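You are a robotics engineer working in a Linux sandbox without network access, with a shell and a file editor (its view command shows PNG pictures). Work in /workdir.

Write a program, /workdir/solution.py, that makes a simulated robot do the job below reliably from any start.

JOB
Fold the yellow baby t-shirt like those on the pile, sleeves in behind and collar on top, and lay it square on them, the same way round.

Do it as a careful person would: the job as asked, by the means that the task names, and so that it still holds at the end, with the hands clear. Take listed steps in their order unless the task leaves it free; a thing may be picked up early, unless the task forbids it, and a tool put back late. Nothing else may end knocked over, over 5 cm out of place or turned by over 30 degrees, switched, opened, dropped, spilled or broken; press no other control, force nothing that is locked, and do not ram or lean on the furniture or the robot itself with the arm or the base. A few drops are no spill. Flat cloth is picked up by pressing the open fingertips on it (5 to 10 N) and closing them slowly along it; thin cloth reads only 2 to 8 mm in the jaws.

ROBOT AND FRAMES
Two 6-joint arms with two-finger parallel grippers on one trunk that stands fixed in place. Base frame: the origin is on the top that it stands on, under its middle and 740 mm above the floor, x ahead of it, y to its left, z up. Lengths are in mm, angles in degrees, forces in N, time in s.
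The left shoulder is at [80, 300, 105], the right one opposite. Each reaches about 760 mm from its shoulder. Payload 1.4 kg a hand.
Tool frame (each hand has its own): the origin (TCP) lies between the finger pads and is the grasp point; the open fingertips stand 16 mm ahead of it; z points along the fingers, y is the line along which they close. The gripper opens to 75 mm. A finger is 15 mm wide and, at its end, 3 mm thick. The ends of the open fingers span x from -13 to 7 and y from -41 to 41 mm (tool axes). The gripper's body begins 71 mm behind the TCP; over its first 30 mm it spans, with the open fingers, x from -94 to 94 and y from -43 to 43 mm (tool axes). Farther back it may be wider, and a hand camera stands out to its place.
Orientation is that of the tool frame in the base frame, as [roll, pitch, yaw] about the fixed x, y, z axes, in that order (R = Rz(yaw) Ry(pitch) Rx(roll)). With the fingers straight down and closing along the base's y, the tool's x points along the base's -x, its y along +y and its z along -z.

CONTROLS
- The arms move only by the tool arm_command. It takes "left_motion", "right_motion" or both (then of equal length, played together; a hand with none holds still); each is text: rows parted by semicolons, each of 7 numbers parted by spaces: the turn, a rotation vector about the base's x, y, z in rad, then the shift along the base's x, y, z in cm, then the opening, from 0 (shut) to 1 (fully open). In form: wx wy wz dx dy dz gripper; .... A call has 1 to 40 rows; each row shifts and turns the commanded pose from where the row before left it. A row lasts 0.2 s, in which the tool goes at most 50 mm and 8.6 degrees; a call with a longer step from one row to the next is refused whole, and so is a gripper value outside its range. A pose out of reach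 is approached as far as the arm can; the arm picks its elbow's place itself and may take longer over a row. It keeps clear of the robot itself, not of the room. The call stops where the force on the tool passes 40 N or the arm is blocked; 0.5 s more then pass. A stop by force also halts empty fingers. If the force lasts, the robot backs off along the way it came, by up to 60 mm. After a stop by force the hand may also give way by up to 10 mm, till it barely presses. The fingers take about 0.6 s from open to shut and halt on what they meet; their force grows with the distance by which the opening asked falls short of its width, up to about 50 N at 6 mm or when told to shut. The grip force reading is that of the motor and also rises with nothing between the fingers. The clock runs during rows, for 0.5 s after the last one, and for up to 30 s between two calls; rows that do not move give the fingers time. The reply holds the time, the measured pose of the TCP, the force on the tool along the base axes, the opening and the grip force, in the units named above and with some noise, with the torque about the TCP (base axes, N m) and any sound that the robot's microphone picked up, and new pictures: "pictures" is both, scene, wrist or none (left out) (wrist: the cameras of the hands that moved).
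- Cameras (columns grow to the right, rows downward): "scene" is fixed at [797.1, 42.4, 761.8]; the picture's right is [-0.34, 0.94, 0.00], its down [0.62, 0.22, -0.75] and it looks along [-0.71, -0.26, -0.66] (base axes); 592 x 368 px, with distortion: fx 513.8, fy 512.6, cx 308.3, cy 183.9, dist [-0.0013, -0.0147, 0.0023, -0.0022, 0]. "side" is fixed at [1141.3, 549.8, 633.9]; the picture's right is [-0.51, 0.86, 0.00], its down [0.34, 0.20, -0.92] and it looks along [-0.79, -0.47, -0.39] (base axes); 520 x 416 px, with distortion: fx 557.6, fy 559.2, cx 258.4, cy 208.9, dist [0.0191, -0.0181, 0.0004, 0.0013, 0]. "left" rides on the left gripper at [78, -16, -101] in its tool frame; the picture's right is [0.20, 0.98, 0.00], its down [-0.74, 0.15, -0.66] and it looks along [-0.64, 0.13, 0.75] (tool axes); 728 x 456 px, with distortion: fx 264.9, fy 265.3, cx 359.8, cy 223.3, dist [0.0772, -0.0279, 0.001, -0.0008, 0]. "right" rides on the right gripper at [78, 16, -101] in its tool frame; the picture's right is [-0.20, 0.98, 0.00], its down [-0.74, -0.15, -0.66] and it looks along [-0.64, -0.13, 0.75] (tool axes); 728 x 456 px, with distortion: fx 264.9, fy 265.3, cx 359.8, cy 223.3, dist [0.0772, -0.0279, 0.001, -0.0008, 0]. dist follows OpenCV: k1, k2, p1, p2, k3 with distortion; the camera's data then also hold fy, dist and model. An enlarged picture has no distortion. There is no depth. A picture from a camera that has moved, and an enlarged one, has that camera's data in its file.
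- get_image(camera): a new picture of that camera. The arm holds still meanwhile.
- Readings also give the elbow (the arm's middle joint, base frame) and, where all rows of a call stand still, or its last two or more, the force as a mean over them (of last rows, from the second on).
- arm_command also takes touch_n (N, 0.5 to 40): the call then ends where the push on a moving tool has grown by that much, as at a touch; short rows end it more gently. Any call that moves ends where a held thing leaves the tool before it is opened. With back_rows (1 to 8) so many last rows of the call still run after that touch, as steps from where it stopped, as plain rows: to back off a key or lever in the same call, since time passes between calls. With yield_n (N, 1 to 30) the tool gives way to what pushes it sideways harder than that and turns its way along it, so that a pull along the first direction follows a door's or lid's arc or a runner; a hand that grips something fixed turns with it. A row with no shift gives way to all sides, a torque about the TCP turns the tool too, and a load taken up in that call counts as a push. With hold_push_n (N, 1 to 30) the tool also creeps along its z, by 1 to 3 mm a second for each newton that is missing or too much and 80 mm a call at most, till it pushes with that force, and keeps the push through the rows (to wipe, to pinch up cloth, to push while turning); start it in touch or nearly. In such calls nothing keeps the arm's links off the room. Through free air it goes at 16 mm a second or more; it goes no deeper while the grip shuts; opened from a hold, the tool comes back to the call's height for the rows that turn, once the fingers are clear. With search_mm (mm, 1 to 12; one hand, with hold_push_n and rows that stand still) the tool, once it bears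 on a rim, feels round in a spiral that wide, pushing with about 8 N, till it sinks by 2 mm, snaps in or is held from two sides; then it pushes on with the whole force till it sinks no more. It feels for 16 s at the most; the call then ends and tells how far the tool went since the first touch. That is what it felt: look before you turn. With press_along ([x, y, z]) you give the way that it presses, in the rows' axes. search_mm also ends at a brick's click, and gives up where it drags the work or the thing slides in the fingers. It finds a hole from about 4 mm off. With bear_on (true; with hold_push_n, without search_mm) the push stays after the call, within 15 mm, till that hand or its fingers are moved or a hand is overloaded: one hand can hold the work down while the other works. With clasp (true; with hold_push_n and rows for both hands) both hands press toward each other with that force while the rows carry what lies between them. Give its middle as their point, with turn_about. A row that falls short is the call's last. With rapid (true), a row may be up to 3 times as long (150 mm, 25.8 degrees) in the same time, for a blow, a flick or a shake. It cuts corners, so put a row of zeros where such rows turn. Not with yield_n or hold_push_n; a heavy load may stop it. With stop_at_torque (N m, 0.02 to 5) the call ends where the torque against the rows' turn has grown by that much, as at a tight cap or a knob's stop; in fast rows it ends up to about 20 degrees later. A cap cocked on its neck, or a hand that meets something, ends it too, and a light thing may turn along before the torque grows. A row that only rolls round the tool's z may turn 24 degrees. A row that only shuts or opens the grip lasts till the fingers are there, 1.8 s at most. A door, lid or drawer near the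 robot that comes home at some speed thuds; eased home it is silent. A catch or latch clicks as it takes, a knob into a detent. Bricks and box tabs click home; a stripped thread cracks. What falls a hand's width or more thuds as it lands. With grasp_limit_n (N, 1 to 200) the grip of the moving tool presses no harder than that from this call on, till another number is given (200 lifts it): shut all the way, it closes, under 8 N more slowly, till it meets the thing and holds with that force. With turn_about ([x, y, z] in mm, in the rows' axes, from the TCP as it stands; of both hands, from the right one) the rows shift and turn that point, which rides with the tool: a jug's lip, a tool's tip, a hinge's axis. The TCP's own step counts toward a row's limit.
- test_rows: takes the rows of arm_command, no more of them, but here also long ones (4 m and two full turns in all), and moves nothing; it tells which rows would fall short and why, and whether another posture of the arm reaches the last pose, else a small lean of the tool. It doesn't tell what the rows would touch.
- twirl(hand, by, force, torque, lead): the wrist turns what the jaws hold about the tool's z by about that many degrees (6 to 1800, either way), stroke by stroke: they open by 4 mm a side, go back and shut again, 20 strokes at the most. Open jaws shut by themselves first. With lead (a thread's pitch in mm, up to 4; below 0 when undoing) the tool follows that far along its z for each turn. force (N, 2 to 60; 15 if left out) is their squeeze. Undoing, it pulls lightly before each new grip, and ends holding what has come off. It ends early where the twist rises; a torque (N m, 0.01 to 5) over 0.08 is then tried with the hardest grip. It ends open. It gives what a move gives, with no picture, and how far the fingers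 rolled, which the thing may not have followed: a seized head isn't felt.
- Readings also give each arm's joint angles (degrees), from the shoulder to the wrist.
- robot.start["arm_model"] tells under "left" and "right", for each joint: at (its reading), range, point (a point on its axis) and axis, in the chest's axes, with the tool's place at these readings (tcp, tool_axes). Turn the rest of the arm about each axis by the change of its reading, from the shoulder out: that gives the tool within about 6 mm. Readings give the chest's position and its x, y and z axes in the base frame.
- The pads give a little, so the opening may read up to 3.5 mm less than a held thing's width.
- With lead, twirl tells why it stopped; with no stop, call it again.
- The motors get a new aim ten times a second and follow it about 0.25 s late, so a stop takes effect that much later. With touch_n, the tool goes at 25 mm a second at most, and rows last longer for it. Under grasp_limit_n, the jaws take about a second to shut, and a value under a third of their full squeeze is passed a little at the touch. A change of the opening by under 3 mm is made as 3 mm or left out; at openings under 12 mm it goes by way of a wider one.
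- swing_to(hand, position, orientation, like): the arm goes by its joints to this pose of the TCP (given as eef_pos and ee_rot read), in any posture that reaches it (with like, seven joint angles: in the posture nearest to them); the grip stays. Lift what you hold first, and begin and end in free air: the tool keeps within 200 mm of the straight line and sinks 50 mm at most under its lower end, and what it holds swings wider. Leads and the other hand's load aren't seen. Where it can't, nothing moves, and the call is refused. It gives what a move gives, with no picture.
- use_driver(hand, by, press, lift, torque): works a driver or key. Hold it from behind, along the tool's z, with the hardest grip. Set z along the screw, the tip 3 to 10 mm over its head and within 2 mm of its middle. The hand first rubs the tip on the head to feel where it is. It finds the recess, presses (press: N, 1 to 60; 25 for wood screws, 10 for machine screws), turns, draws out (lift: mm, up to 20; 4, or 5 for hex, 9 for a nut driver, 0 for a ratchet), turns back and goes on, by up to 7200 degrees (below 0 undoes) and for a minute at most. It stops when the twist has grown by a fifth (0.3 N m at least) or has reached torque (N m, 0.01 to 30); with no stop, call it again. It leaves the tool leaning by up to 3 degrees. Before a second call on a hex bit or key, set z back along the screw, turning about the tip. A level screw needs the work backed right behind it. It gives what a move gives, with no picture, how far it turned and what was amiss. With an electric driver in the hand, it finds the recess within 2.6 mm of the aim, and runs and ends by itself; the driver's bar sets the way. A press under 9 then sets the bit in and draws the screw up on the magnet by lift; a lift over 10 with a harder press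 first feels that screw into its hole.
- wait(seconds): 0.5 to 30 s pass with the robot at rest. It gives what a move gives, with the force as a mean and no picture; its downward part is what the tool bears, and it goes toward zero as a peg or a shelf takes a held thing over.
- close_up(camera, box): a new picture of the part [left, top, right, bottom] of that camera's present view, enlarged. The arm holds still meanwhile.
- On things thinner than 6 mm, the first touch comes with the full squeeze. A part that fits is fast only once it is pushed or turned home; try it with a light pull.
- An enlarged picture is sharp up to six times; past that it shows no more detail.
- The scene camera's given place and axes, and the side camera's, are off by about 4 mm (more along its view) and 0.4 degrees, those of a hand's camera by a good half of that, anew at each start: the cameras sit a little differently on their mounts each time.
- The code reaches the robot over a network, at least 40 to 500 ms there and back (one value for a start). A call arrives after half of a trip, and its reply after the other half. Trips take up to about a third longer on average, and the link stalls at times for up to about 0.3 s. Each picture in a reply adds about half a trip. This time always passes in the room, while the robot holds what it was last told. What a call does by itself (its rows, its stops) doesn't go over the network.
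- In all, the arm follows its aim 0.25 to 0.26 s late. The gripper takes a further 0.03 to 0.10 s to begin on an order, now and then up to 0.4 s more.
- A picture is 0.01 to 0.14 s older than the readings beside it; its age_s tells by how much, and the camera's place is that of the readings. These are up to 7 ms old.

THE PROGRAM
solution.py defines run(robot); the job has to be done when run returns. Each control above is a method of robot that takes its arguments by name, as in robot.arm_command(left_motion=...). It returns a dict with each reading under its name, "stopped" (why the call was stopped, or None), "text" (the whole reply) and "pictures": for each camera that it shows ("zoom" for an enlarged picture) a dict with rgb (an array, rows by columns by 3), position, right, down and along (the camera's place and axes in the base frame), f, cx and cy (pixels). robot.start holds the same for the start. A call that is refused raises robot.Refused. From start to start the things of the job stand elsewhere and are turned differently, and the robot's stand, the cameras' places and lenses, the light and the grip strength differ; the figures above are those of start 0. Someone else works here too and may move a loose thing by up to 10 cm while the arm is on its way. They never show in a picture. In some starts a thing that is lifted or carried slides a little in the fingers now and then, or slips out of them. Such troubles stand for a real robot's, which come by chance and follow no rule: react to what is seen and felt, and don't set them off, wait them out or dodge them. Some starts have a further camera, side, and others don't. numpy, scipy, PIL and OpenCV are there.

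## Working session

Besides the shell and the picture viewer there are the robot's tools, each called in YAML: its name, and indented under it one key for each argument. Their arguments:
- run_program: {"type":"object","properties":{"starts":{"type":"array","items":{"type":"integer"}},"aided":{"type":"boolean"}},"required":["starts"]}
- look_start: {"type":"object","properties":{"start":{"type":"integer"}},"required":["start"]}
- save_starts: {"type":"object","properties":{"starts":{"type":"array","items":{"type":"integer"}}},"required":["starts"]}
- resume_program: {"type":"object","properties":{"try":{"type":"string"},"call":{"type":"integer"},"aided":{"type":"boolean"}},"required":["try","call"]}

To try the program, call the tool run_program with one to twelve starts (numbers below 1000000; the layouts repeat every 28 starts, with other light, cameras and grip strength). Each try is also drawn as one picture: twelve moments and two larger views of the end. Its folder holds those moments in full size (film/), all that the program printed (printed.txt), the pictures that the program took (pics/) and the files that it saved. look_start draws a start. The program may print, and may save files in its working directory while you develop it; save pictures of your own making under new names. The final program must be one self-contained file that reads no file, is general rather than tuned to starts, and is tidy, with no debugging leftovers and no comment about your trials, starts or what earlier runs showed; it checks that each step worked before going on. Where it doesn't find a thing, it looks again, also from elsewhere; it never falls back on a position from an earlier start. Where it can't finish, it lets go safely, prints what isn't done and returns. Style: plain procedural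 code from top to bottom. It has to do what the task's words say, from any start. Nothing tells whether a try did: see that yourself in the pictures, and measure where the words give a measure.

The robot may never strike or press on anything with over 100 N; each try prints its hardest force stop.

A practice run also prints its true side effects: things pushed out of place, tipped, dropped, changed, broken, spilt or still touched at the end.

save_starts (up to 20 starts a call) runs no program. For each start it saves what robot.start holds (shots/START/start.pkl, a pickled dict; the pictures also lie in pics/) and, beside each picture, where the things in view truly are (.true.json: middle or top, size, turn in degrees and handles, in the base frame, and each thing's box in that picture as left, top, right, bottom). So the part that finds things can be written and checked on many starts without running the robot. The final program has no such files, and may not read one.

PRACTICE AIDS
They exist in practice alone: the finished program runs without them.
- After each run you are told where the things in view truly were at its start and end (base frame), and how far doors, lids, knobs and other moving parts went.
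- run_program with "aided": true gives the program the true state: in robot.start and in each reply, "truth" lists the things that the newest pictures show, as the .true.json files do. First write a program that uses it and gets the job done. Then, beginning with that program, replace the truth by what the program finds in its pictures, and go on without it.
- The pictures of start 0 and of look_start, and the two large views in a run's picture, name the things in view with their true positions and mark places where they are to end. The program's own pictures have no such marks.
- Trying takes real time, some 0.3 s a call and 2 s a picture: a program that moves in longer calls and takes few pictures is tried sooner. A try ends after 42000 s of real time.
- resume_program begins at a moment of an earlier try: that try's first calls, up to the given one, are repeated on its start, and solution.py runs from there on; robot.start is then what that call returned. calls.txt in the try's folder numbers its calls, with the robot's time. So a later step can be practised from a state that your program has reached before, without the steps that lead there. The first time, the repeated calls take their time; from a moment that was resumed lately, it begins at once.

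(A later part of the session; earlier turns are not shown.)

```bash
cd /workdir; ls; cat build.sh; wc -l src/*.py
```

```text
__pycache__
build.sh
old
pics
runs
shots
solution.py
src
start0
tools
view
#!/bin/bash
# build.sh part... : solution.py = library + parts
cd /workdir; (cd src; cat kin.py mot.py vis.py top.py fit.py act.py fold.py dbg.py "$@") > solution.py
  212 src/act.py
   47 src/dbg.py
    8 src/e23.py
    9 src/e24.py
   13 src/e25.py
   54 src/e26.py
   44 src/e26lib.py
   36 src/e27.py
   39 src/e28.py
   17 src/e29.py
  141 src/fit.py
  350 src/fold.py
  182 src/kin.py
   18 src/main0.py
  136 src/mot.py
    1 src/off6.py
    6 src/res.py
   96 src/top.py
  129 src/vis.py
 1538 total
```

```bash
cd /workdir; cat src/kin.py src/mot.py
```

```text
"""Folds the yellow baby t-shirt and lays it on the pile."""
import itertools

import cv2
import numpy as np
from scipy import ndimage
from scipy.interpolate import CubicHermiteSpline
from scipy.linalg import block_diag
from scipy.optimize import least_squares, minimize
from scipy.spatial.transform import Rotation

HANDS = ("left", "right")
SIDE = {"left": 1.0, "right": -1.0}
OTHER = {"left": "right", "right": "left"}
UP = np.array([0.0, 0.0, 1.0])
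CORNER = np.array([-60.0, -740.0])  # cell (0, 0) of the table's map; a cell is 1 mm, rows run along x
CELLS = (700, 1200)
state = {}


class Failed(Exception):
    """The job cannot be finished."""


# ---------------------------------------------------------------- geometry

def rot(axis, degrees):
    angle = np.radians(degrees)
    i = "xyz".index(axis)
    j, k = (i + 1) % 3, (i + 2) % 3
    matrix = np.zeros(np.shape(angle) + (3, 3))
    matrix[..., i, i] = 1.0
    matrix[..., j, j] = matrix[..., k, k] = np.cos(angle)
    matrix[..., k, j], matrix[..., j, k] = np.sin(angle), -np.sin(angle)
    return matrix


def length(v):
    return np.linalg.norm(v, axis=-1)


def unit(v):
    return np.asarray(v, float) / np.maximum(length(v), 1e-9)[..., None]


def heading(v):
    return np.degrees(np.arctan2(np.asarray(v)[..., 1], np.asarray(v)[..., 0]))


def toward(degrees):
    return np.stack([np.cos(np.radians(degrees)), np.sin(np.radians(degrees))], -1)


def wrap(degrees):
    return (degrees + 180.0) % 360.0 - 180.0


def at(xy, z):
    return np.array([xy[0], xy[1], z], float)


def turn_between(a, b):
    return Rotation.from_matrix(b @ a.T).as_rotvec()


def frame_at(origin, degrees):
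    """A level frame: its origin, and its two axes as rows."""
    return np.asarray(origin, float), toward(np.array([degrees, degrees + 90.0]))


def out_of(frame, points):
    return frame[0] + np.asarray(points, float) @ frame[1]


def into(frame, points):
    return (np.asarray(points, float) - frame[0]) @ frame[1].T


# ---------------------------------------------------------------- the arms

UPPER_ARM, FOREARM, WRIST, HAND = 264.0, 252.2, 73.3, np.array([42.5, 0.0, 167.2])
JOINT_LOW = np.array([-145.0, -85.0, 8.0, -72.0, -85.0, -115.0])
JOINT_HIGH = np.array([145.0, 115.0, 158.0, 99.5, 85.0, 115.0])
FINGERTIPS = np.array([-3.0, 0.0, 16.0])  # the middle between them, in the tool's frame
HAND_BALLS = np.array([(-14, 0, -11, 14), (-52, 38, -70, 12), (-52, -38, -70, 12), (-88, 42, -100, 14), (-90, -36, -78, 14),
                       (-80, 0, -88, 18), (-4, 34, -62, 12), (-4, -34, -62, 12), (88, -20, -112, 19), (35, -12, -112, 12),
                       (-45, 0, -95, 40), (-45, 0, -150, 37), (-47, 0, -195, 37)], float)
MAST = np.linspace([0.0, 0.0, 20.0], [0.0, 0.0, 740.0], 19), np.r_[68.0, 52.0, np.full(17, 27.0)]
THINGS_HEIGHT = 40.0
FARTHEST = 575.0  # unless the table is seen to end, a wall may stand beyond this
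# How an arm and its camera differ from what the readings tell, and the usual sizes of these errors.
JOINT_OFFSETS, FOOT_SHIFT, CAMERA_TURN, CAMERA_SHIFT = slice(0, 6), slice(6, 9), slice(9, 12), slice(12, 15)
USUAL_ERRORS = np.array([0.5, 1.0, 1.0, 4.0, 2.0, 4.0, 15.0, 5.0, 5.0, 0.3, 0.3, 0.3, 3.0, 3.0, 3.0])


def arm_base(hand):
    return np.array([60.0, 300.0 * SIDE[hand], 105.0]) + state["errors"][hand][FOOT_SHIFT]


def bearing(hand, point):
    return heading(np.asarray(point)[..., :2] - arm_base(hand)[:2])


def tool_axes(yaw, tilt=(0.0, 0.0)):
    """Fingers down and turned by yaw, then tilted toward the level vector tilt by its length in degrees."""
    way = heading(tilt)
    return rot("z", way) @ rot("y", -length(tilt)) @ rot("z", yaw - way) @ np.diag([-1.0, 1.0, -1.0])


def joints_for(hand, p, axes):
    """Joint angles (between the links) of poses, and their margins to the limits in degrees."""
    c = p - axes @ HAND - arm_base(hand)
    azimuth = heading(c)
    local = rot("z", -azimuth) @ axes
    sideways = np.degrees(np.arcsin(np.clip(local[..., 1, 2], -1, 1)))
    pitch = np.degrees(np.arctan2(local[..., 0, 2], local[..., 2, 2])) % 360.0
    roll = heading((rot("x", sideways) @ rot("y", -pitch) @ local)[..., 0])
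    r = length(c[..., :2]) - 20.0 - WRIST * np.sin(np.radians(pitch))
    z = c[..., 2] - WRIST * np.cos(np.radians(pitch))
    span = np.hypot(r, z)
    bend = np.arccos(np.clip((span ** 2 - UPPER_ARM ** 2 - FOREARM ** 2) / (2 * UPPER_ARM * FOREARM), -1, 1))
    shoulder = np.degrees(np.arctan2(r, z) - np.arctan2(FOREARM * np.sin(bend), UPPER_ARM + FOREARM * np.cos(bend)))
    bend = np.degrees(bend)
    q = np.stack([azimuth, shoulder, bend, pitch - shoulder - bend, sideways, roll], -1)
    read = q - state["errors"][hand][JOINT_OFFSETS]
    spare = (UPPER_ARM + FOREARM - span[..., None]) / 2.0 - 4.0
    return q, np.concatenate([np.minimum(read - JOINT_LOW, JOINT_HIGH - read), spare], -1)


def arm_points(hand, q):
    """Shoulder, elbow, wrist, hand's root and TCP, and the tool's axes, at these joint angles."""
    plane, pitches = rot("z", q[..., 0]), np.cumsum(q[..., 1:4], -1)
    points = [arm_base(hand) + plane[..., 0] * 20.0]
    for i, link in enumerate((UPPER_ARM, FOREARM, WRIST)):
        points.append(points[-1] + link * (plane @ rot("y", pitches[..., i]))[..., 2])
    axes = plane @ rot("y", pitches[..., 2]) @ rot("x", -q[..., 4]) @ rot("z", q[..., 5])
    return np.stack(points + [points[-1] + axes @ HAND], -2), axes


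def arm_balls(hand, q):
    """Centres and radii of balls that cover an arm: 9 up to the elbow, 8 from there to the wrist, then the hand's."""
    points, axes = arm_points(hand, q)
    shoulder, elbow, wrist, root, tcp = np.moveaxis(points, -2, 0)
    plane = rot("z", q[..., 0])
    foot = np.broadcast_to(arm_base(hand) - 90.0 * UP, shoulder.shape)
    bracket = wrist - 240.0 * (plane @ rot("y", q[..., 1:3].sum(-1) + 13.0))[..., 2]
    motor = root - 72.0 * (plane @ rot("y", q[..., 1:4].sum(-1)))[..., 0]
    links = [np.linspace(a, b, count, axis=-2) for a, b, count in (
        (foot, (foot + shoulder) / 2, 2), (shoulder, elbow, 7), (bracket, wrist, 7), (motor, motor, 1))]
    own = tcp[..., None, :] + (HAND_BALLS[:, :3] * [1.0, SIDE[hand], 1.0]) @ np.swapaxes(axes, -1, -2)
    radii = np.r_[45.0, 48.0, 60.0, np.full(5, 44.0), 58.0, 56.0, np.full(5, 42.0), 52.0, 46.0, HAND_BALLS[:, 3]]
    return np.concatenate(links + [own], -2), radii


def gaps(a, b):
    """How far each ball of a is from the nearest one of b."""
    squares = (a[0] ** 2).sum(-1)[..., None] + (b[0] ** 2).sum(-1)[..., None, :] - 2.0 * a[0] @ np.swapaxes(b[0], -1, -2)
    return (np.sqrt(np.abs(squares)) - b[1]).min(-1) - a[1]


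def clear_of_things(points):
    """How far these points are from the pile and the basket."""
    level = ndimage.map_coordinates(state["clear"], np.moveaxis(points[..., :2] - CORNER, -1, 0), order=1, mode="nearest")
    return np.hypot(level, np.maximum(points[..., 2] - THINGS_HEIGHT, 0.0))


def room_for(hand, p, axes):
    """How freely the arm holds these poses (its joints' margins, its gaps to itself and to the room), and its balls."""
    q, margins = joints_for(hand, p, axes)
    centres, radii = arm_balls(hand, q)
    own = gaps((centres[..., 17:, :], radii[17:]), (centres[..., :7, :], radii[:7])).min(-1)
    mast = gaps((centres[..., 8:, :], radii[8:]), MAST).min(-1)
    body = centres[..., 18:, :]
    table = (np.min([body[..., 2], state["farthest"] - body[..., 0], clear_of_things(body)], 0) - radii[18:]).min(-1)
    return np.concatenate([margins, np.stack([own - 10.0, mast, table], -1) / 2.0 - 5.0], -1), (centres, radii)


def tcp_for(tips, axes, opening=0.0):
    """The TCP that puts the fingertips' middle over these points, and the lowest tip at their height."""
    p = tips - axes @ FINGERTIPS
    p[..., 2] += 10.0 * np.abs(axes[..., 2, 0]) + (opening / 2.0 + 2.0) * np.abs(axes[..., 2, 1])
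    return p


# ---------------------------------------------------------------- moving

PARKED = {"left": np.array([25.0, -20.0, 75.0, 85.0, 0.0, -40.0]),
          "right": np.array([-25.0, -20.0, 75.0, 85.0, 0.0, 40.0])}
JAW = 75.0
APART = 14.0  # the least gap between the two arms


def offset(hand, p, axes, sign):
    """The pose to which the joints' offsets (sign 1) or their reverse (sign -1) take this one."""
    q = joints_for(hand, p, axes)[0]
    points, turns = arm_points(hand, np.array([q, q + sign * state["errors"][hand][JOINT_OFFSETS]]))
    return p + points[1, -1] - points[0, -1], turns[1] @ turns[0].T @ axes


def as_read(hand, p, axes):
    p, axes = offset(hand, p, axes, -1)
    return p - state["errors"][hand][FOOT_SHIFT], axes


def reading(hand, reply=None):
    reply = reply or state["last"]
    return (np.array(reply[hand + "_eef_pos"], float),
            Rotation.from_euler("xyz", reply[hand + "_ee_rot"], degrees=True).as_matrix())


def pose(hand, reply=None):
    p, axes = reading(hand, reply)
    return offset(hand, p + state["errors"][hand][FOOT_SHIFT], axes, 1)


def lag(hand):
    """From where the hand has come to rest to where it is commanded."""
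    return state["aim"][hand][0] - reading(hand)[0]


def joints(hand):
    return joints_for(hand, *pose(hand))[0]


def width(hand):
    return state["last"][hand + "_width"]


def begin(robot):
    state.clear()
    state.update(robot=robot, last=robot.start, farthest=FARTHEST, clear=np.full(CELLS, 999.0), grey={}, held=[], least=np.inf, grabs=0)
    state["errors"] = {hand: 0.0 * USUAL_ERRORS for hand in HANDS}
    state["aim"] = {hand: reading(hand) for hand in HANDS}
    state["opening"] = {hand: JAW if width(hand) > 20 else 0.0 for hand in HANDS}


def send(rows, **options):
    """Plays each hand's rows of (turn, shift, opening); tells whether all of them ran."""
    text = {hand + "_motion": "; ".join(" ".join("%.4f" % v for v in [*turn, *(shift / 10.0), opening / JAW])
                                        for turn, shift, opening in steps) for hand, steps in rows.items()}
    reply = state["last"] = state["robot"].arm_command(**text, **options)
    whole = not reply["stopped"] and "out of reach" not in reply["text"]
    for hand, steps in rows.items():
        p, axes = state["aim"][hand]
        for turn, shift, opening in steps:
            p, axes = p + shift, Rotation.from_rotvec(turn).as_matrix() @ axes
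        if "hold_push_n" in options:
            p = at(p, reading(hand)[0][2] - 5.0)
        state["aim"][hand] = (p, axes) if whole else reading(hand)
        state["opening"][hand] = opening if whole or width(hand) > 12.0 else 0.0
    log(rows, options, reply)
    return whole


def move(paths, speed=48.0, rest=0, pictures="none", **options):
    """Takes each hand through its (position, axes, opening); both reach their n-th one together."""
    turn_step = 0.0029 * max(speed, 50.0)
    now = dict(state["aim"])
    rows = {hand: [] for hand in paths}
    for goals in zip(*paths.values()):
        legs = {}
        for hand, (p, axes, opening) in zip(paths, goals):
            p, axes = as_read(hand, p, axes)
            legs[hand] = turn_between(now[hand][1], axes), p - now[hand][0], opening
            now[hand] = p, axes
        count = max(max(length(turn) / turn_step, length(shift) / speed) for turn, shift, _ in legs.values())
        count = max(1, int(np.ceil(count)))
        for hand, (turn, shift, opening) in legs.items():
            rows[hand] += [(turn / count, shift / count, opening)] * count
    for steps in rows.values():
        steps += [(np.zeros(3), np.zeros(3), steps[-1][2])] * rest
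    total = len(next(iter(rows.values())))
    if speed > 50.0:
        options["rapid"] = True
    return all(send({hand: steps[first:first + 40] for hand, steps in rows.items()},
                    pictures=pictures if first + 40 >= total else "none", **options) for first in range(0, total, 40))


def sweep(stations):
    """The joint angles of both arms in small steps through these stations."""
    steps = {hand: [] for hand in HANDS}
    for start, end in zip(stations, stations[1:]):
        longest = 0.0
        for hand in HANDS:
            points, axes = arm_points(hand, np.linspace(start[hand], end[hand], 9))
            turns = Rotation.from_matrix(axes[1:] @ np.swapaxes(axes[:-1], 1, 2)).magnitude()
            longest = max(longest, 8 * length(np.diff(points[:, -1], axis=0)).max() / 85.0, 8 * turns.max() / 0.24)
        for hand in HANDS:
            steps[hand] += list(np.linspace(start[hand], end[hand], int(longest) + 2)[1:])
    return {hand: np.array(q) for hand, q in steps.items()}


def swing_path(goals):
    """A way for both arms to these joint angles (a hand with none stays) that keeps them clear of each other."""
    start = {hand: joints(hand) for hand in HANDS}
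    end = {**start, **goals}
    detours = [[], *([{**start, hand: end[hand]}] for hand in HANDS), *([{**start, hand: PARKED[hand]},
               {**end, hand: PARKED[hand]}] for hand in HANDS), [PARKED]]
    found = []
    for detour in detours:
        steps = sweep([start, *detour, end])
        apart = gaps(*(arm_balls(hand, steps[hand]) for hand in HANDS)).min(-1)
        found.append((min(apart.min() - min(apart[-1], APART + 6.0), 0.0), -len(apart), steps))
    steps = max(found, key=lambda way: way[:2])[2]
    return {hand: [(points[-1], axes) for points, axes in zip(*arm_points(hand, steps[hand]))] for hand in HANDS}


def swing(goals, opening=0.0, **options):
    """Moves the arms through free air to these joint angles, and sets the opening at the end."""
    for attempt in range(4):
        paths = {hand: [(*step, opening if i >= len(path) - 3 else state["opening"][hand]) for i, step in enumerate(path)]
                 for hand, path in swing_path(goals).items()}
        if move(paths, speed=100.0, **options):
            return
        for hand in HANDS:
            points, axes = arm_points(hand, joints(hand) + [7.0 * SIDE[hand], -1.5 * attempt, -2.0, 0.0, 0.0, 0.0])
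            move({hand: [(points[-1], axes, JAW / 2)]})
    raise Failed("the arms do not get to where they are sent")
```

```bash
cd /workdir; cat src/vis.py src/top.py src/fit.py
```

```text
# ---------------------------------------------------------------- cameras

def camera_from(picture, hand=None, reply=None):
    """A picture with its camera's data; a hand's camera is put where the calibrated arm holds it."""
    left, _, right = np.linalg.svd(np.array([picture["right"], picture["down"], picture["along"]], float))
    f = float(picture["f"])
    camera = dict(rgb=picture["rgb"], position=np.array(picture["position"], float), axes=left @ right, hand=hand,
                  lens=np.array([[f, 0, picture["cx"]], [0, picture.get("fy", f), picture["cy"]], [0, 0, 1.0]]),
                  dist=np.array(picture.get("dist", np.zeros(5)), float))
    if hand:
        p, axes = reading(hand, reply)
        true_p, true_axes = pose(hand, reply)
        errors = state["errors"][hand]
        turn = true_axes @ Rotation.from_rotvec(errors[CAMERA_TURN], degrees=True).as_matrix() @ axes.T
        camera.update(position=true_p + true_axes @ (axes.T @ (camera["position"] - p) + errors[CAMERA_SHIFT]),
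                      axes=camera["axes"] @ turn.T, tool=(true_p, true_axes), opening=(reply or state["last"])[hand + "_width"])
    return camera


def look(name):
    return camera_from(state["robot"].get_image(camera=name)["pictures"][name], name if name in HANDS else None)


def project(camera, points):
    local = (np.asarray(points, float) - camera["position"]) @ camera["axes"].T
    depth = np.maximum(local[..., 2], 1e-3)
    x, y = local[..., 0] / depth, local[..., 1] / depth
    k1, k2, p1, p2 = camera["dist"][:4]
    r2 = x * x + y * y
    scale = 1 + k1 * r2 + k2 * r2 * r2
    lens = camera["lens"]
    u = lens[0, 0] * (x * scale + 2 * p1 * x * y + p2 * (r2 + 2 * x * x)) + lens[0, 2]
    v = lens[1, 1] * (y * scale + p1 * (r2 + 2 * y * y) + 2 * p2 * x * y) + lens[1, 2]
    return np.where(((depth > 1) & (r2 < 3.0))[..., None], np.stack([u, v], -1), -1e4)


def rays(camera, pixels):
    flat = cv2.undistortPointsIter(np.asarray(pixels, float).reshape(-1, 1, 2), camera["lens"], camera["dist"],
                                   None, None, (cv2.TERM_CRITERIA_COUNT, 30, 0)).reshape(-1, 2)
    ways = np.c_[flat, np.ones(len(flat))] @ camera["axes"]
    return ways / np.linalg.norm(ways, axis=1, keepdims=True)


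def own_hand_mask(camera):
    """The pixels in which a hand's camera sees its own gripper."""
    mask = np.zeros(camera["rgb"].shape[:2], np.uint8)
    if camera["hand"]:
        p, axes = camera["tool"]
        half = camera["opening"] / 2.0
        parts = [[(x, y, -62.0) for x in (-90.0, 4.0) for y in (-56.0 - half / 3, 56.0 + half / 3)]
                 + [(x, y, -90.0) for x in (-20.0, 2.0) for y in (-50.0, 50.0)]]
        for side in (-1.0, 1.0):
            parts.append([(x, side * (half + y), z) for x, y, z in
                          ((9, -1, 18), (9, 4, 18), (-14, -1, 18), (-14, 4, 18), (10, -1, -55), (10, 32, -55),
                           (-60, -1, -70), (-60, 32, -70), (10, 9, -8))])
        for part in parts:
            pixels = project(camera, p + np.array(part) @ axes.T)
            cv2.fillConvexPoly(mask, cv2.convexHull(pixels[pixels[:, 0] > -5e3].astype(np.int32)), 1)
    return mask > 0


def cameras_in(reply):
    return [camera_from(picture, name if name in HANDS else None, reply) for name, picture in reply["pictures"].items()]


def views_from(goals, opening=0.0):
    """The hands' pictures at these joint angles. At rest in free air the readings also refine the commanded poses."""
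    swing(goals, opening, rest=2, pictures="wrist")
    for hand, (p, axes) in state["aim"].items():
        state["aim"][hand] = p - lag(hand) / 2, Rotation.from_rotvec(turn_between(axes, reading(hand)[1]) / 2).as_matrix() @ axes
    return cameras_in(state["last"])


def disc(radius):
    return cv2.getStructuringElement(cv2.MORPH_ELLIPSE, (2 * radius + 1, 2 * radius + 1))


# ---------------------------------------------------------------- calibration on the holes in the arms' base plates

HOLES = np.array([[(60.0 + x, middle + y, 2.0) for x in (-20, 20) for y in (-20, 20)] for middle in (-370, -230, 230, 370)])
PLATE_VIEWS = np.array([(20, -14, 105, 84, -31, -63), (10, 13, 78, 91, -41, -76), (11, -20, 115, 83, 34, 73),
                        (-35, 2, 96, 87, -40, 19), (-41, -9, 89, 81, -4, 25), (-60, -30, 102, 61, -23, 35),
                        (-69, -33, 117, 44, 4, 43), (-55, -12, 108, 84, 38, 75), (-70, -24, 97, 90, 2, 95),
                        (-65, -19, 39, 92, 7, 65)], float)


def holes_in(camera, square):
    """The pixels of a square of four bright holes, or None."""
    corner = square.mean(0) - [85.0, 85.0, 0.0]
    pixels = project(camera, corner + np.stack(np.indices((171, 171, 1)), -1)[:, :, 0]).astype(np.float32)
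    light = np.log(camera["rgb"].mean(2, dtype=np.float32) + 5.0)
    light = cv2.GaussianBlur(cv2.remap(light, pixels, None, cv2.INTER_LINEAR, borderValue=9.0), (0, 0), 1.2)
    contrast = light - cv2.dilate(light, disc(7) - np.pad(disc(6), 1))
    dots = []
    for i, j in np.argwhere(((contrast > 0.06) & (light == cv2.dilate(light, disc(4))))[4:-4, 4:-4]):
        dot = np.maximum(light[i:i + 9, j:j + 9] - (light - 0.6 * contrast)[i + 4, j + 4], 0.0)
        dots.append(corner + at(np.add(ndimage.center_of_mass(dot), (i, j)), 0.0))
    dots = np.array(dots)
    for dot in dots:
        found = dots[length((square - square[0] + dot)[:, None] - dots).argmin(1)]
        if length(found - found.mean(0) - square + square.mean(0)).max() < 5.0:
            return project(camera, found)
    return None


def calibrate():
    """Finds each arm's errors; tells whether they explain the pictures."""
    replies = []
    for q in PLATE_VIEWS:
        views_from({hand: q * [SIDE[hand], 1, 1, 1, SIDE[hand], SIDE[hand]] for hand in HANDS})
        replies.append(state["last"])

    def misses(shares, hand, seen):
        state["errors"][hand] = shares * USUAL_ERRORS
        return np.concatenate([(project(camera_from(reply["pictures"][hand], hand, reply), square) - pixels).ravel() / 0.7
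                               for reply, square, pixels in seen] + [shares])

    good = True
    for hand in HANDS:
        for tolerance in (4.0, 1.5):
            seen = [(reply, square, holes_in(camera_from(reply["pictures"][hand], hand, reply), square))
                    for reply in replies for square in HOLES]
            seen = [sight for sight in seen if sight[2] is not None]
            fit = least_squares(misses, state["errors"][hand] / USUAL_ERRORS, args=(hand, seen), loss="soft_l1", f_scale=tolerance)
            left = misses(fit.x, hand, seen)
        say("calibrated", hand, len(seen), np.median(np.abs(left)), np.abs(left).max(), state["errors"][hand].round(2).tolist())
        good &= len(seen) >= 4 and np.median(np.abs(left)) < 1.5
    return good

# ---------------------------------------------------------------- the table seen from above

def cell(xy):
    return tuple(np.clip(np.round(np.asarray(xy)[..., :2] - CORNER).astype(int), 0, np.array(CELLS) - 1).T)


def points_of(mask):
    return np.argwhere(mask) + CORNER


def grown(mask, radius):
    change = cv2.dilate if radius > 0 else cv2.erode
    return change(mask.astype(np.uint8), disc(abs(radius))) > 0


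def distance_to(mask):
    return cv2.distanceTransform((~mask).astype(np.uint8), cv2.DIST_L2, 5).clip(0.0, 999.0).astype(float)


def largest(mask):
    labels, count = ndimage.label(mask)
    return labels == 1 + np.argmax(np.bincount(labels.ravel())[1:]) if count else mask


def robot_mask(camera):
    """The pixels in which the arms or the mast may hide the table."""
    mask = own_hand_mask(camera).astype(np.uint8)
    groups = [(np.linspace([0, 0, 20], [0, 0, 800], 40), np.r_[48, 45, 42, 35, np.full(36, 26.0)])]
    for hand in HANDS:
        centres, radii = arm_balls(hand, joints(hand))
        count = 15 if hand == camera["hand"] else None
        groups.append((centres[:count], np.clip(radii[:count], 26.0, 44.0)))
    around = np.array([toward(a) for a in range(0, 360, 30)])
    for centres, radii in groups:
        for centre, radius in zip(centres, radii):
            way = unit(centre - camera["position"])
            across = unit(np.cross(way, [0.3, 0.5, 0.8]))
            rim = project(camera, centre + radius * around @ np.array([across, np.cross(way, across)]))
            if (rim[:, 0] > -5e3).all():
                cv2.fillConvexPoly(mask, rim.astype(np.int32), 1)
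    return mask > 0


def top_view(camera, height=6.0):
    """The picture drawn onto a level plane, its colours as multiples of the table's grey, and what is seen of it."""
    if "hidden" not in camera:
        camera["hidden"] = robot_mask(camera)
    grid = np.stack([*np.meshgrid(CORNER[0] + np.arange(0, CELLS[0], 4) + 1.5, CORNER[1] + np.arange(0, CELLS[1], 4) + 1.5,
                                  indexing="ij"), np.full((CELLS[0] // 4, CELLS[1] // 4), height)], -1)
    pixels = project(camera, grid).astype(np.float32)
    pixels = np.nan_to_num(cv2.resize(np.where(pixels < -5e3, np.nan, pixels), CELLS[::-1]), nan=-1e4)
    rgb = cv2.remap(camera["rgb"], pixels, None, cv2.INTER_LINEAR).astype(np.float32) + 1.0
    clear = np.pad(~camera["hidden"][3:-3, 3:-3], 3).astype(np.uint8)
    seen = cv2.remap(clear, pixels, None, cv2.INTER_NEAREST) > 0
    if "grey" not in camera:
        (x0, y0), (x1, y1) = cell([100, -600]), cell([400, 350])
        sample = rgb[x0:x1:4, y0:y1:4][seen[x0:x1:4, y0:y1:4]]
        known = state["grey"].get(camera["hand"], np.full(3, 128.0))
        warmth = np.log(sample[:, 1] / sample[:, 2] * known[2] / known[1])
        if camera["hand"] not in state["grey"] and len(sample):
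            warmth -= np.percentile(warmth, 15)
        table = sample[np.abs(warmth) < 0.07]
        camera["grey"] = np.median(table, axis=0) if len(table) > 500 else known
    return rgb / camera["grey"], seen


def is_yellow(rgb):
    return (rgb[..., 1] > 1.52 * rgb[..., 2]) & (rgb[..., 0] > 1.05 * rgb[..., 1]) & (rgb[..., 0] > 0.12)


def cloth_in(camera, height):
    """The shirt's cells in a camera's top view, with its print, and the cells that the camera sees."""
    rgb, seen = top_view(camera, height)
    yellow = is_yellow(rgb) & seen
    between = distance_to(distance_to(yellow) > 30.0) > 30.0
    return ndimage.binary_fill_holes(grown(grown(yellow | (between & (rgb[..., 0] > 1.3)), 3), -3)) & seen, seen


def has_moved(mask, cameras, height):
    """Whether the cameras see the shirt clearly beside the place that mask gives."""
    views = [cloth_in(camera, height) for camera in cameras]
    votes = sum(2.0 * cloth - seen for cloth, seen in views)[::3, ::3].astype(np.float32)
    misfit = votes.clip(0.0).sum() - cv2.matchTemplate(np.pad(votes, 40), mask[::3, ::3].astype(np.float32), cv2.TM_CCORR)
    say("  gone", 3 * (np.array(np.unravel_index(misfit.argmin(), misfit.shape)) - 40), int(misfit.min()), int(misfit[39:42, 39:42].min()))
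    return misfit.min() < 0.6 * misfit[39:42, 39:42].min() - 60.0


def shirt_mask(cameras, height=8.0):
    """Where the shirt is in all cameras that see the place; the first two give its outline."""
    some, every = np.zeros(CELLS, bool), np.ones(CELLS, bool)
    for i, camera in enumerate(cameras):
        cloth, seen = cloth_in(camera, height)
        some |= cloth
        every &= (cloth if i < 2 else grown(cloth, 4)) | ~seen
    return ndimage.binary_fill_holes(largest(grown(grown(some & every, -2), 2)))


# ---------------------------------------------------------------- shapes

# The flat t-shirt as (u, v): u runs from the hem to the collar, v from the middle to the side.
SHIRT_LENGTH, HALF_WIDTH = 325.0, 122.0
SIDES = (1.0, -1.0)
PILE_HEIGHT = 40.0


def box(frame, u, v):
    """The cells between these limits of a frame's two coordinates."""
    corners = out_of(frame, [(u[0], v[0]), (u[1], v[0]), (u[1], v[1]), (u[0], v[1])]) - CORNER
    return cv2.fillConvexPoly(np.zeros(CELLS, np.uint8), np.round(8 * corners[:, ::-1]).astype(np.int32), 1, shift=3) > 0


def extent(mask, frame, axis, place):
    """The least and the greatest coordinate of the mask along one axis of the frame, at this place on the other."""
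    points = into(frame, points_of(mask))
    off = np.abs(points[:, 1 - axis] - place)
    return np.percentile(points[off < off.min() + 5.0, axis], [0.3, 99.7])


def edge_at(mask, frame, u, side):
    return (side * extent(mask, frame, 1, u)).max()


def corners_of(mask):
    """The outline's corners on the table, counter-clockwise: (point, direction into the cloth, angle)."""
    rim = max(cv2.findContours(mask.astype(np.uint8), cv2.RETR_EXTERNAL, cv2.CHAIN_APPROX_NONE)[0], key=len)
    rim = ndimage.gaussian_filter1d(rim[:, 0, ::-1] + CORNER, 2.0, axis=0, mode="wrap")
    before, after = unit(np.roll(rim, 40, 0) - rim), unit(np.roll(rim, -40, 0) - rim)
    angles = (heading(before) - heading(after)) % 360.0
    sharpest = (angles == ndimage.minimum_filter1d(angles, 61, mode="wrap")) & (angles < 150.0)
    return [(rim[i], unit(before[i] + after[i]), angles[i]) for i in np.flatnonzero(sharpest & (rim[:, 0] < state["edge"] + 8.0))]


def hem_in(mask, held):
    """The frame in the middle of an end that is as wide, straight and square as the hem, or None.

    An end between the places where the hands have let go needs to fit less well.
    """
    found = []
    for (a, _, one), (b, _, other) in itertools.permutations(corners_of(mask), 2):
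        if abs(length(a - b) / 2 - HALF_WIDTH + 8.0) < 18.0 and max(abs(one - 93.0), abs(other - 93.0)) < 35.0:
            frame = frame_at((a + b) / 2, heading(b - a) + 90.0)
            bends = [extent(mask, frame, 0, v)[0] for v in (-75.0, -25.0, 25.0, 75.0)]
            sides = [edge_at(mask, frame, u, side) - HALF_WIDTH + 4.0 for u in (35.0, 75.0) for side in SIDES]
            slope, start = np.polyfit((-75.0, -25.0, 25.0, 75.0), bends, 1)
            known = len(held) == 2 and length(np.mean(held, 0) - frame[0]) < 50.0
            found.append((max(np.abs(bends).max(), 0.7 * np.abs(sides).max()) - 8.0 * known,
                          frame_at(out_of(frame, (start, 0.0)), heading(frame[1][0]) - np.degrees(slope))))
    misfit, frame = min(found, key=lambda hem: hem[0], default=(np.inf, None))
    return frame if misfit < 20.0 and mask.sum() > 42000 else None


def shows_print(cameras, mask):
    rgb, seen = top_view(cameras[0])
    return (grown(mask, -3) & seen & ~is_yellow(rgb) & (rgb[..., 1] > 0.9)).sum() > 900


def table_edge(camera):
    """How far ahead the table's grey top ends."""
    rgb, seen = top_view(camera, 0.0)
    (x0, y0), (_, y1) = cell([350.0, -300.0]), cell([350.0, 40.0])
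    grey = np.abs(np.log(rgb[..., 0] / rgb[..., 2])) < 0.18
    bare = seen & ~is_yellow(rgb)
    other = (bare & ~grey)[x0:, y0:y1].sum(1) > (bare & grey)[x0:, y0:y1].sum(1) + 10
    return min(350.0 + np.argmax(np.r_[other, True]), FARTHEST)


def basket_cells(camera):
    """The cells within a bright rim that stands on the table."""
    rgb, seen = top_view(camera, 48.0)
    light = np.log(cv2.GaussianBlur(rgb[..., 0], (0, 0), 2.0))
    rim = (cv2.morphologyEx(light, cv2.MORPH_GRADIENT, disc(4)) > 0.18) & (light > 0.15)
    rim &= grown(seen, -6) & (distance_to(cloth_in(camera, 48.0)[0]) > 10.0)
    rim[cell([state["edge"] - 45.0, 0.0])[0]:] = False
    found = np.zeros(CELLS, bool)
    for outline in cv2.findContours(grown(grown(rim, 8), -8).astype(np.uint8), cv2.RETR_EXTERNAL, cv2.CHAIN_APPROX_SIMPLE)[0]:
        if cv2.contourArea(cv2.convexHull(outline)) > 6000:
            inside = cv2.fillConvexPoly(np.zeros(CELLS, np.uint8), cv2.convexHull(outline), 1) > 0
            found |= inside & (np.median(rgb[inside, 0] / rgb[inside, 1]) > 1.015)
    return found


def pile_cells(camera):
    """The cells of the pile's pale green top in a camera's view, and those in which it would show."""
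    rgb, seen = top_view(camera, PILE_HEIGHT - 12.0)
    red, green, blue = np.moveaxis(cv2.GaussianBlur(rgb, (0, 0), 1.5), -1, 0)
    seen = seen & ~grown(is_yellow(rgb), 5)
    return grown(grown((green > 1.04 * red) & (green > 1.04 * blue) & (green > 0.5) & seen, -3), 3), seen


def fitted_box(votes, size, frame, inertia=0.0):
    """The frame near this one in which a box of that size gathers the most votes; each mm or degree of change costs inertia."""
    def cost(x):
        return inertia * length(x - start) - votes[box(frame_at(x[:2], x[2]), *np.outer(size, (-0.5, 0.5)))].sum()

    start = np.r_[frame[0], heading(frame[1][0])]
    simplex = start + np.vstack([np.zeros(3), np.diag([15.0, 15.0, 5.0])])
    fit = minimize(cost, start, method="Nelder-Mead", options=dict(initial_simplex=simplex, xatol=0.3, fatol=10.0))
    return frame_at(fit.x[:2], fit.x[2])


def pile_in(camera):
    """The frame in the middle of the pile, pointing to its collar, and its length and width; None unless all of it shows."""
    found, seen = pile_cells(camera)
    found = ndimage.binary_fill_holes(largest(grown(grown(found, 6), -6)))
    if not 15000 < found.sum() < 36000 or (grown(found, 4) & ~seen).sum() > 300:
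        return None
    middle, _, turn = cv2.minAreaRect(points_of(found).astype(np.float32))
    light = cv2.GaussianBlur(np.log(top_view(camera, PILE_HEIGHT - 2.0)[0].sum(2)), (0, 0), 2.0)
    grooves = np.maximum(cv2.morphologyEx(light, cv2.MORPH_BLACKHAT, disc(11)) - 0.03, 1e-6) * grown(found, -12)
    collar = heading(ndimage.center_of_mass(grooves) + CORNER - middle)
    frame = frame_at(middle, turn + 90.0 * np.round(wrap(collar - turn) / 90.0))
    size = np.sqrt(12.0) * into(frame, points_of(found)).std(0)
    return fitted_box(2.0 * found - 1.0, size, frame), size


def arc(radius, facing, span):
    """A filter that averages over an arc about its middle."""
    kernel = np.zeros((121, 121), np.float32)
    np.add.at(kernel, tuple(np.round(60 + radius * toward(facing + np.linspace(-span, span, 200))).astype(int).T), 1 / 200)
    return kernel


def collar_in(cameras, mask, height, facings):
    """The frame in the middle of a front neckline within the mask, pointing away from the chest, and how clear it is."""
    (x0, y0), (x1, y1) = cell(points_of(mask).min(0) - 20.0), cell(points_of(mask).max(0) + 20.0)
    found = []
    for camera in cameras:
        rgb, seen = top_view(camera, height)
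        light = cv2.GaussianBlur(np.log(rgb[x0:x1, y0:y1, :2].sum(2)), (0, 0), 1.0)
        lines = np.clip(cv2.morphologyEx(light, cv2.MORPH_BLACKHAT, disc(5)) / 0.12, 0.0, 1.0) * (grown(mask, -2) & seen)[x0:x1, y0:y1]
        thick = cv2.GaussianBlur(cv2.dilate(lines, disc(1)), (0, 0), 1.0)
        for facing in facings:
            seam = arc(50.5, facing + 180.0, 80.0) + 0.4 * arc(38.5, facing + 180.0, 80.0) - arc(60.0, facing + 180.0, 80.0)
            score = cv2.filter2D(thick, -1, seam, borderType=cv2.BORDER_CONSTANT)
            found.append((frame_at(CORNER + (x0, y0) + np.unravel_index(score.argmax(), score.shape), facing), score.max()))
    return max(found, key=lambda collar: collar[1])
```

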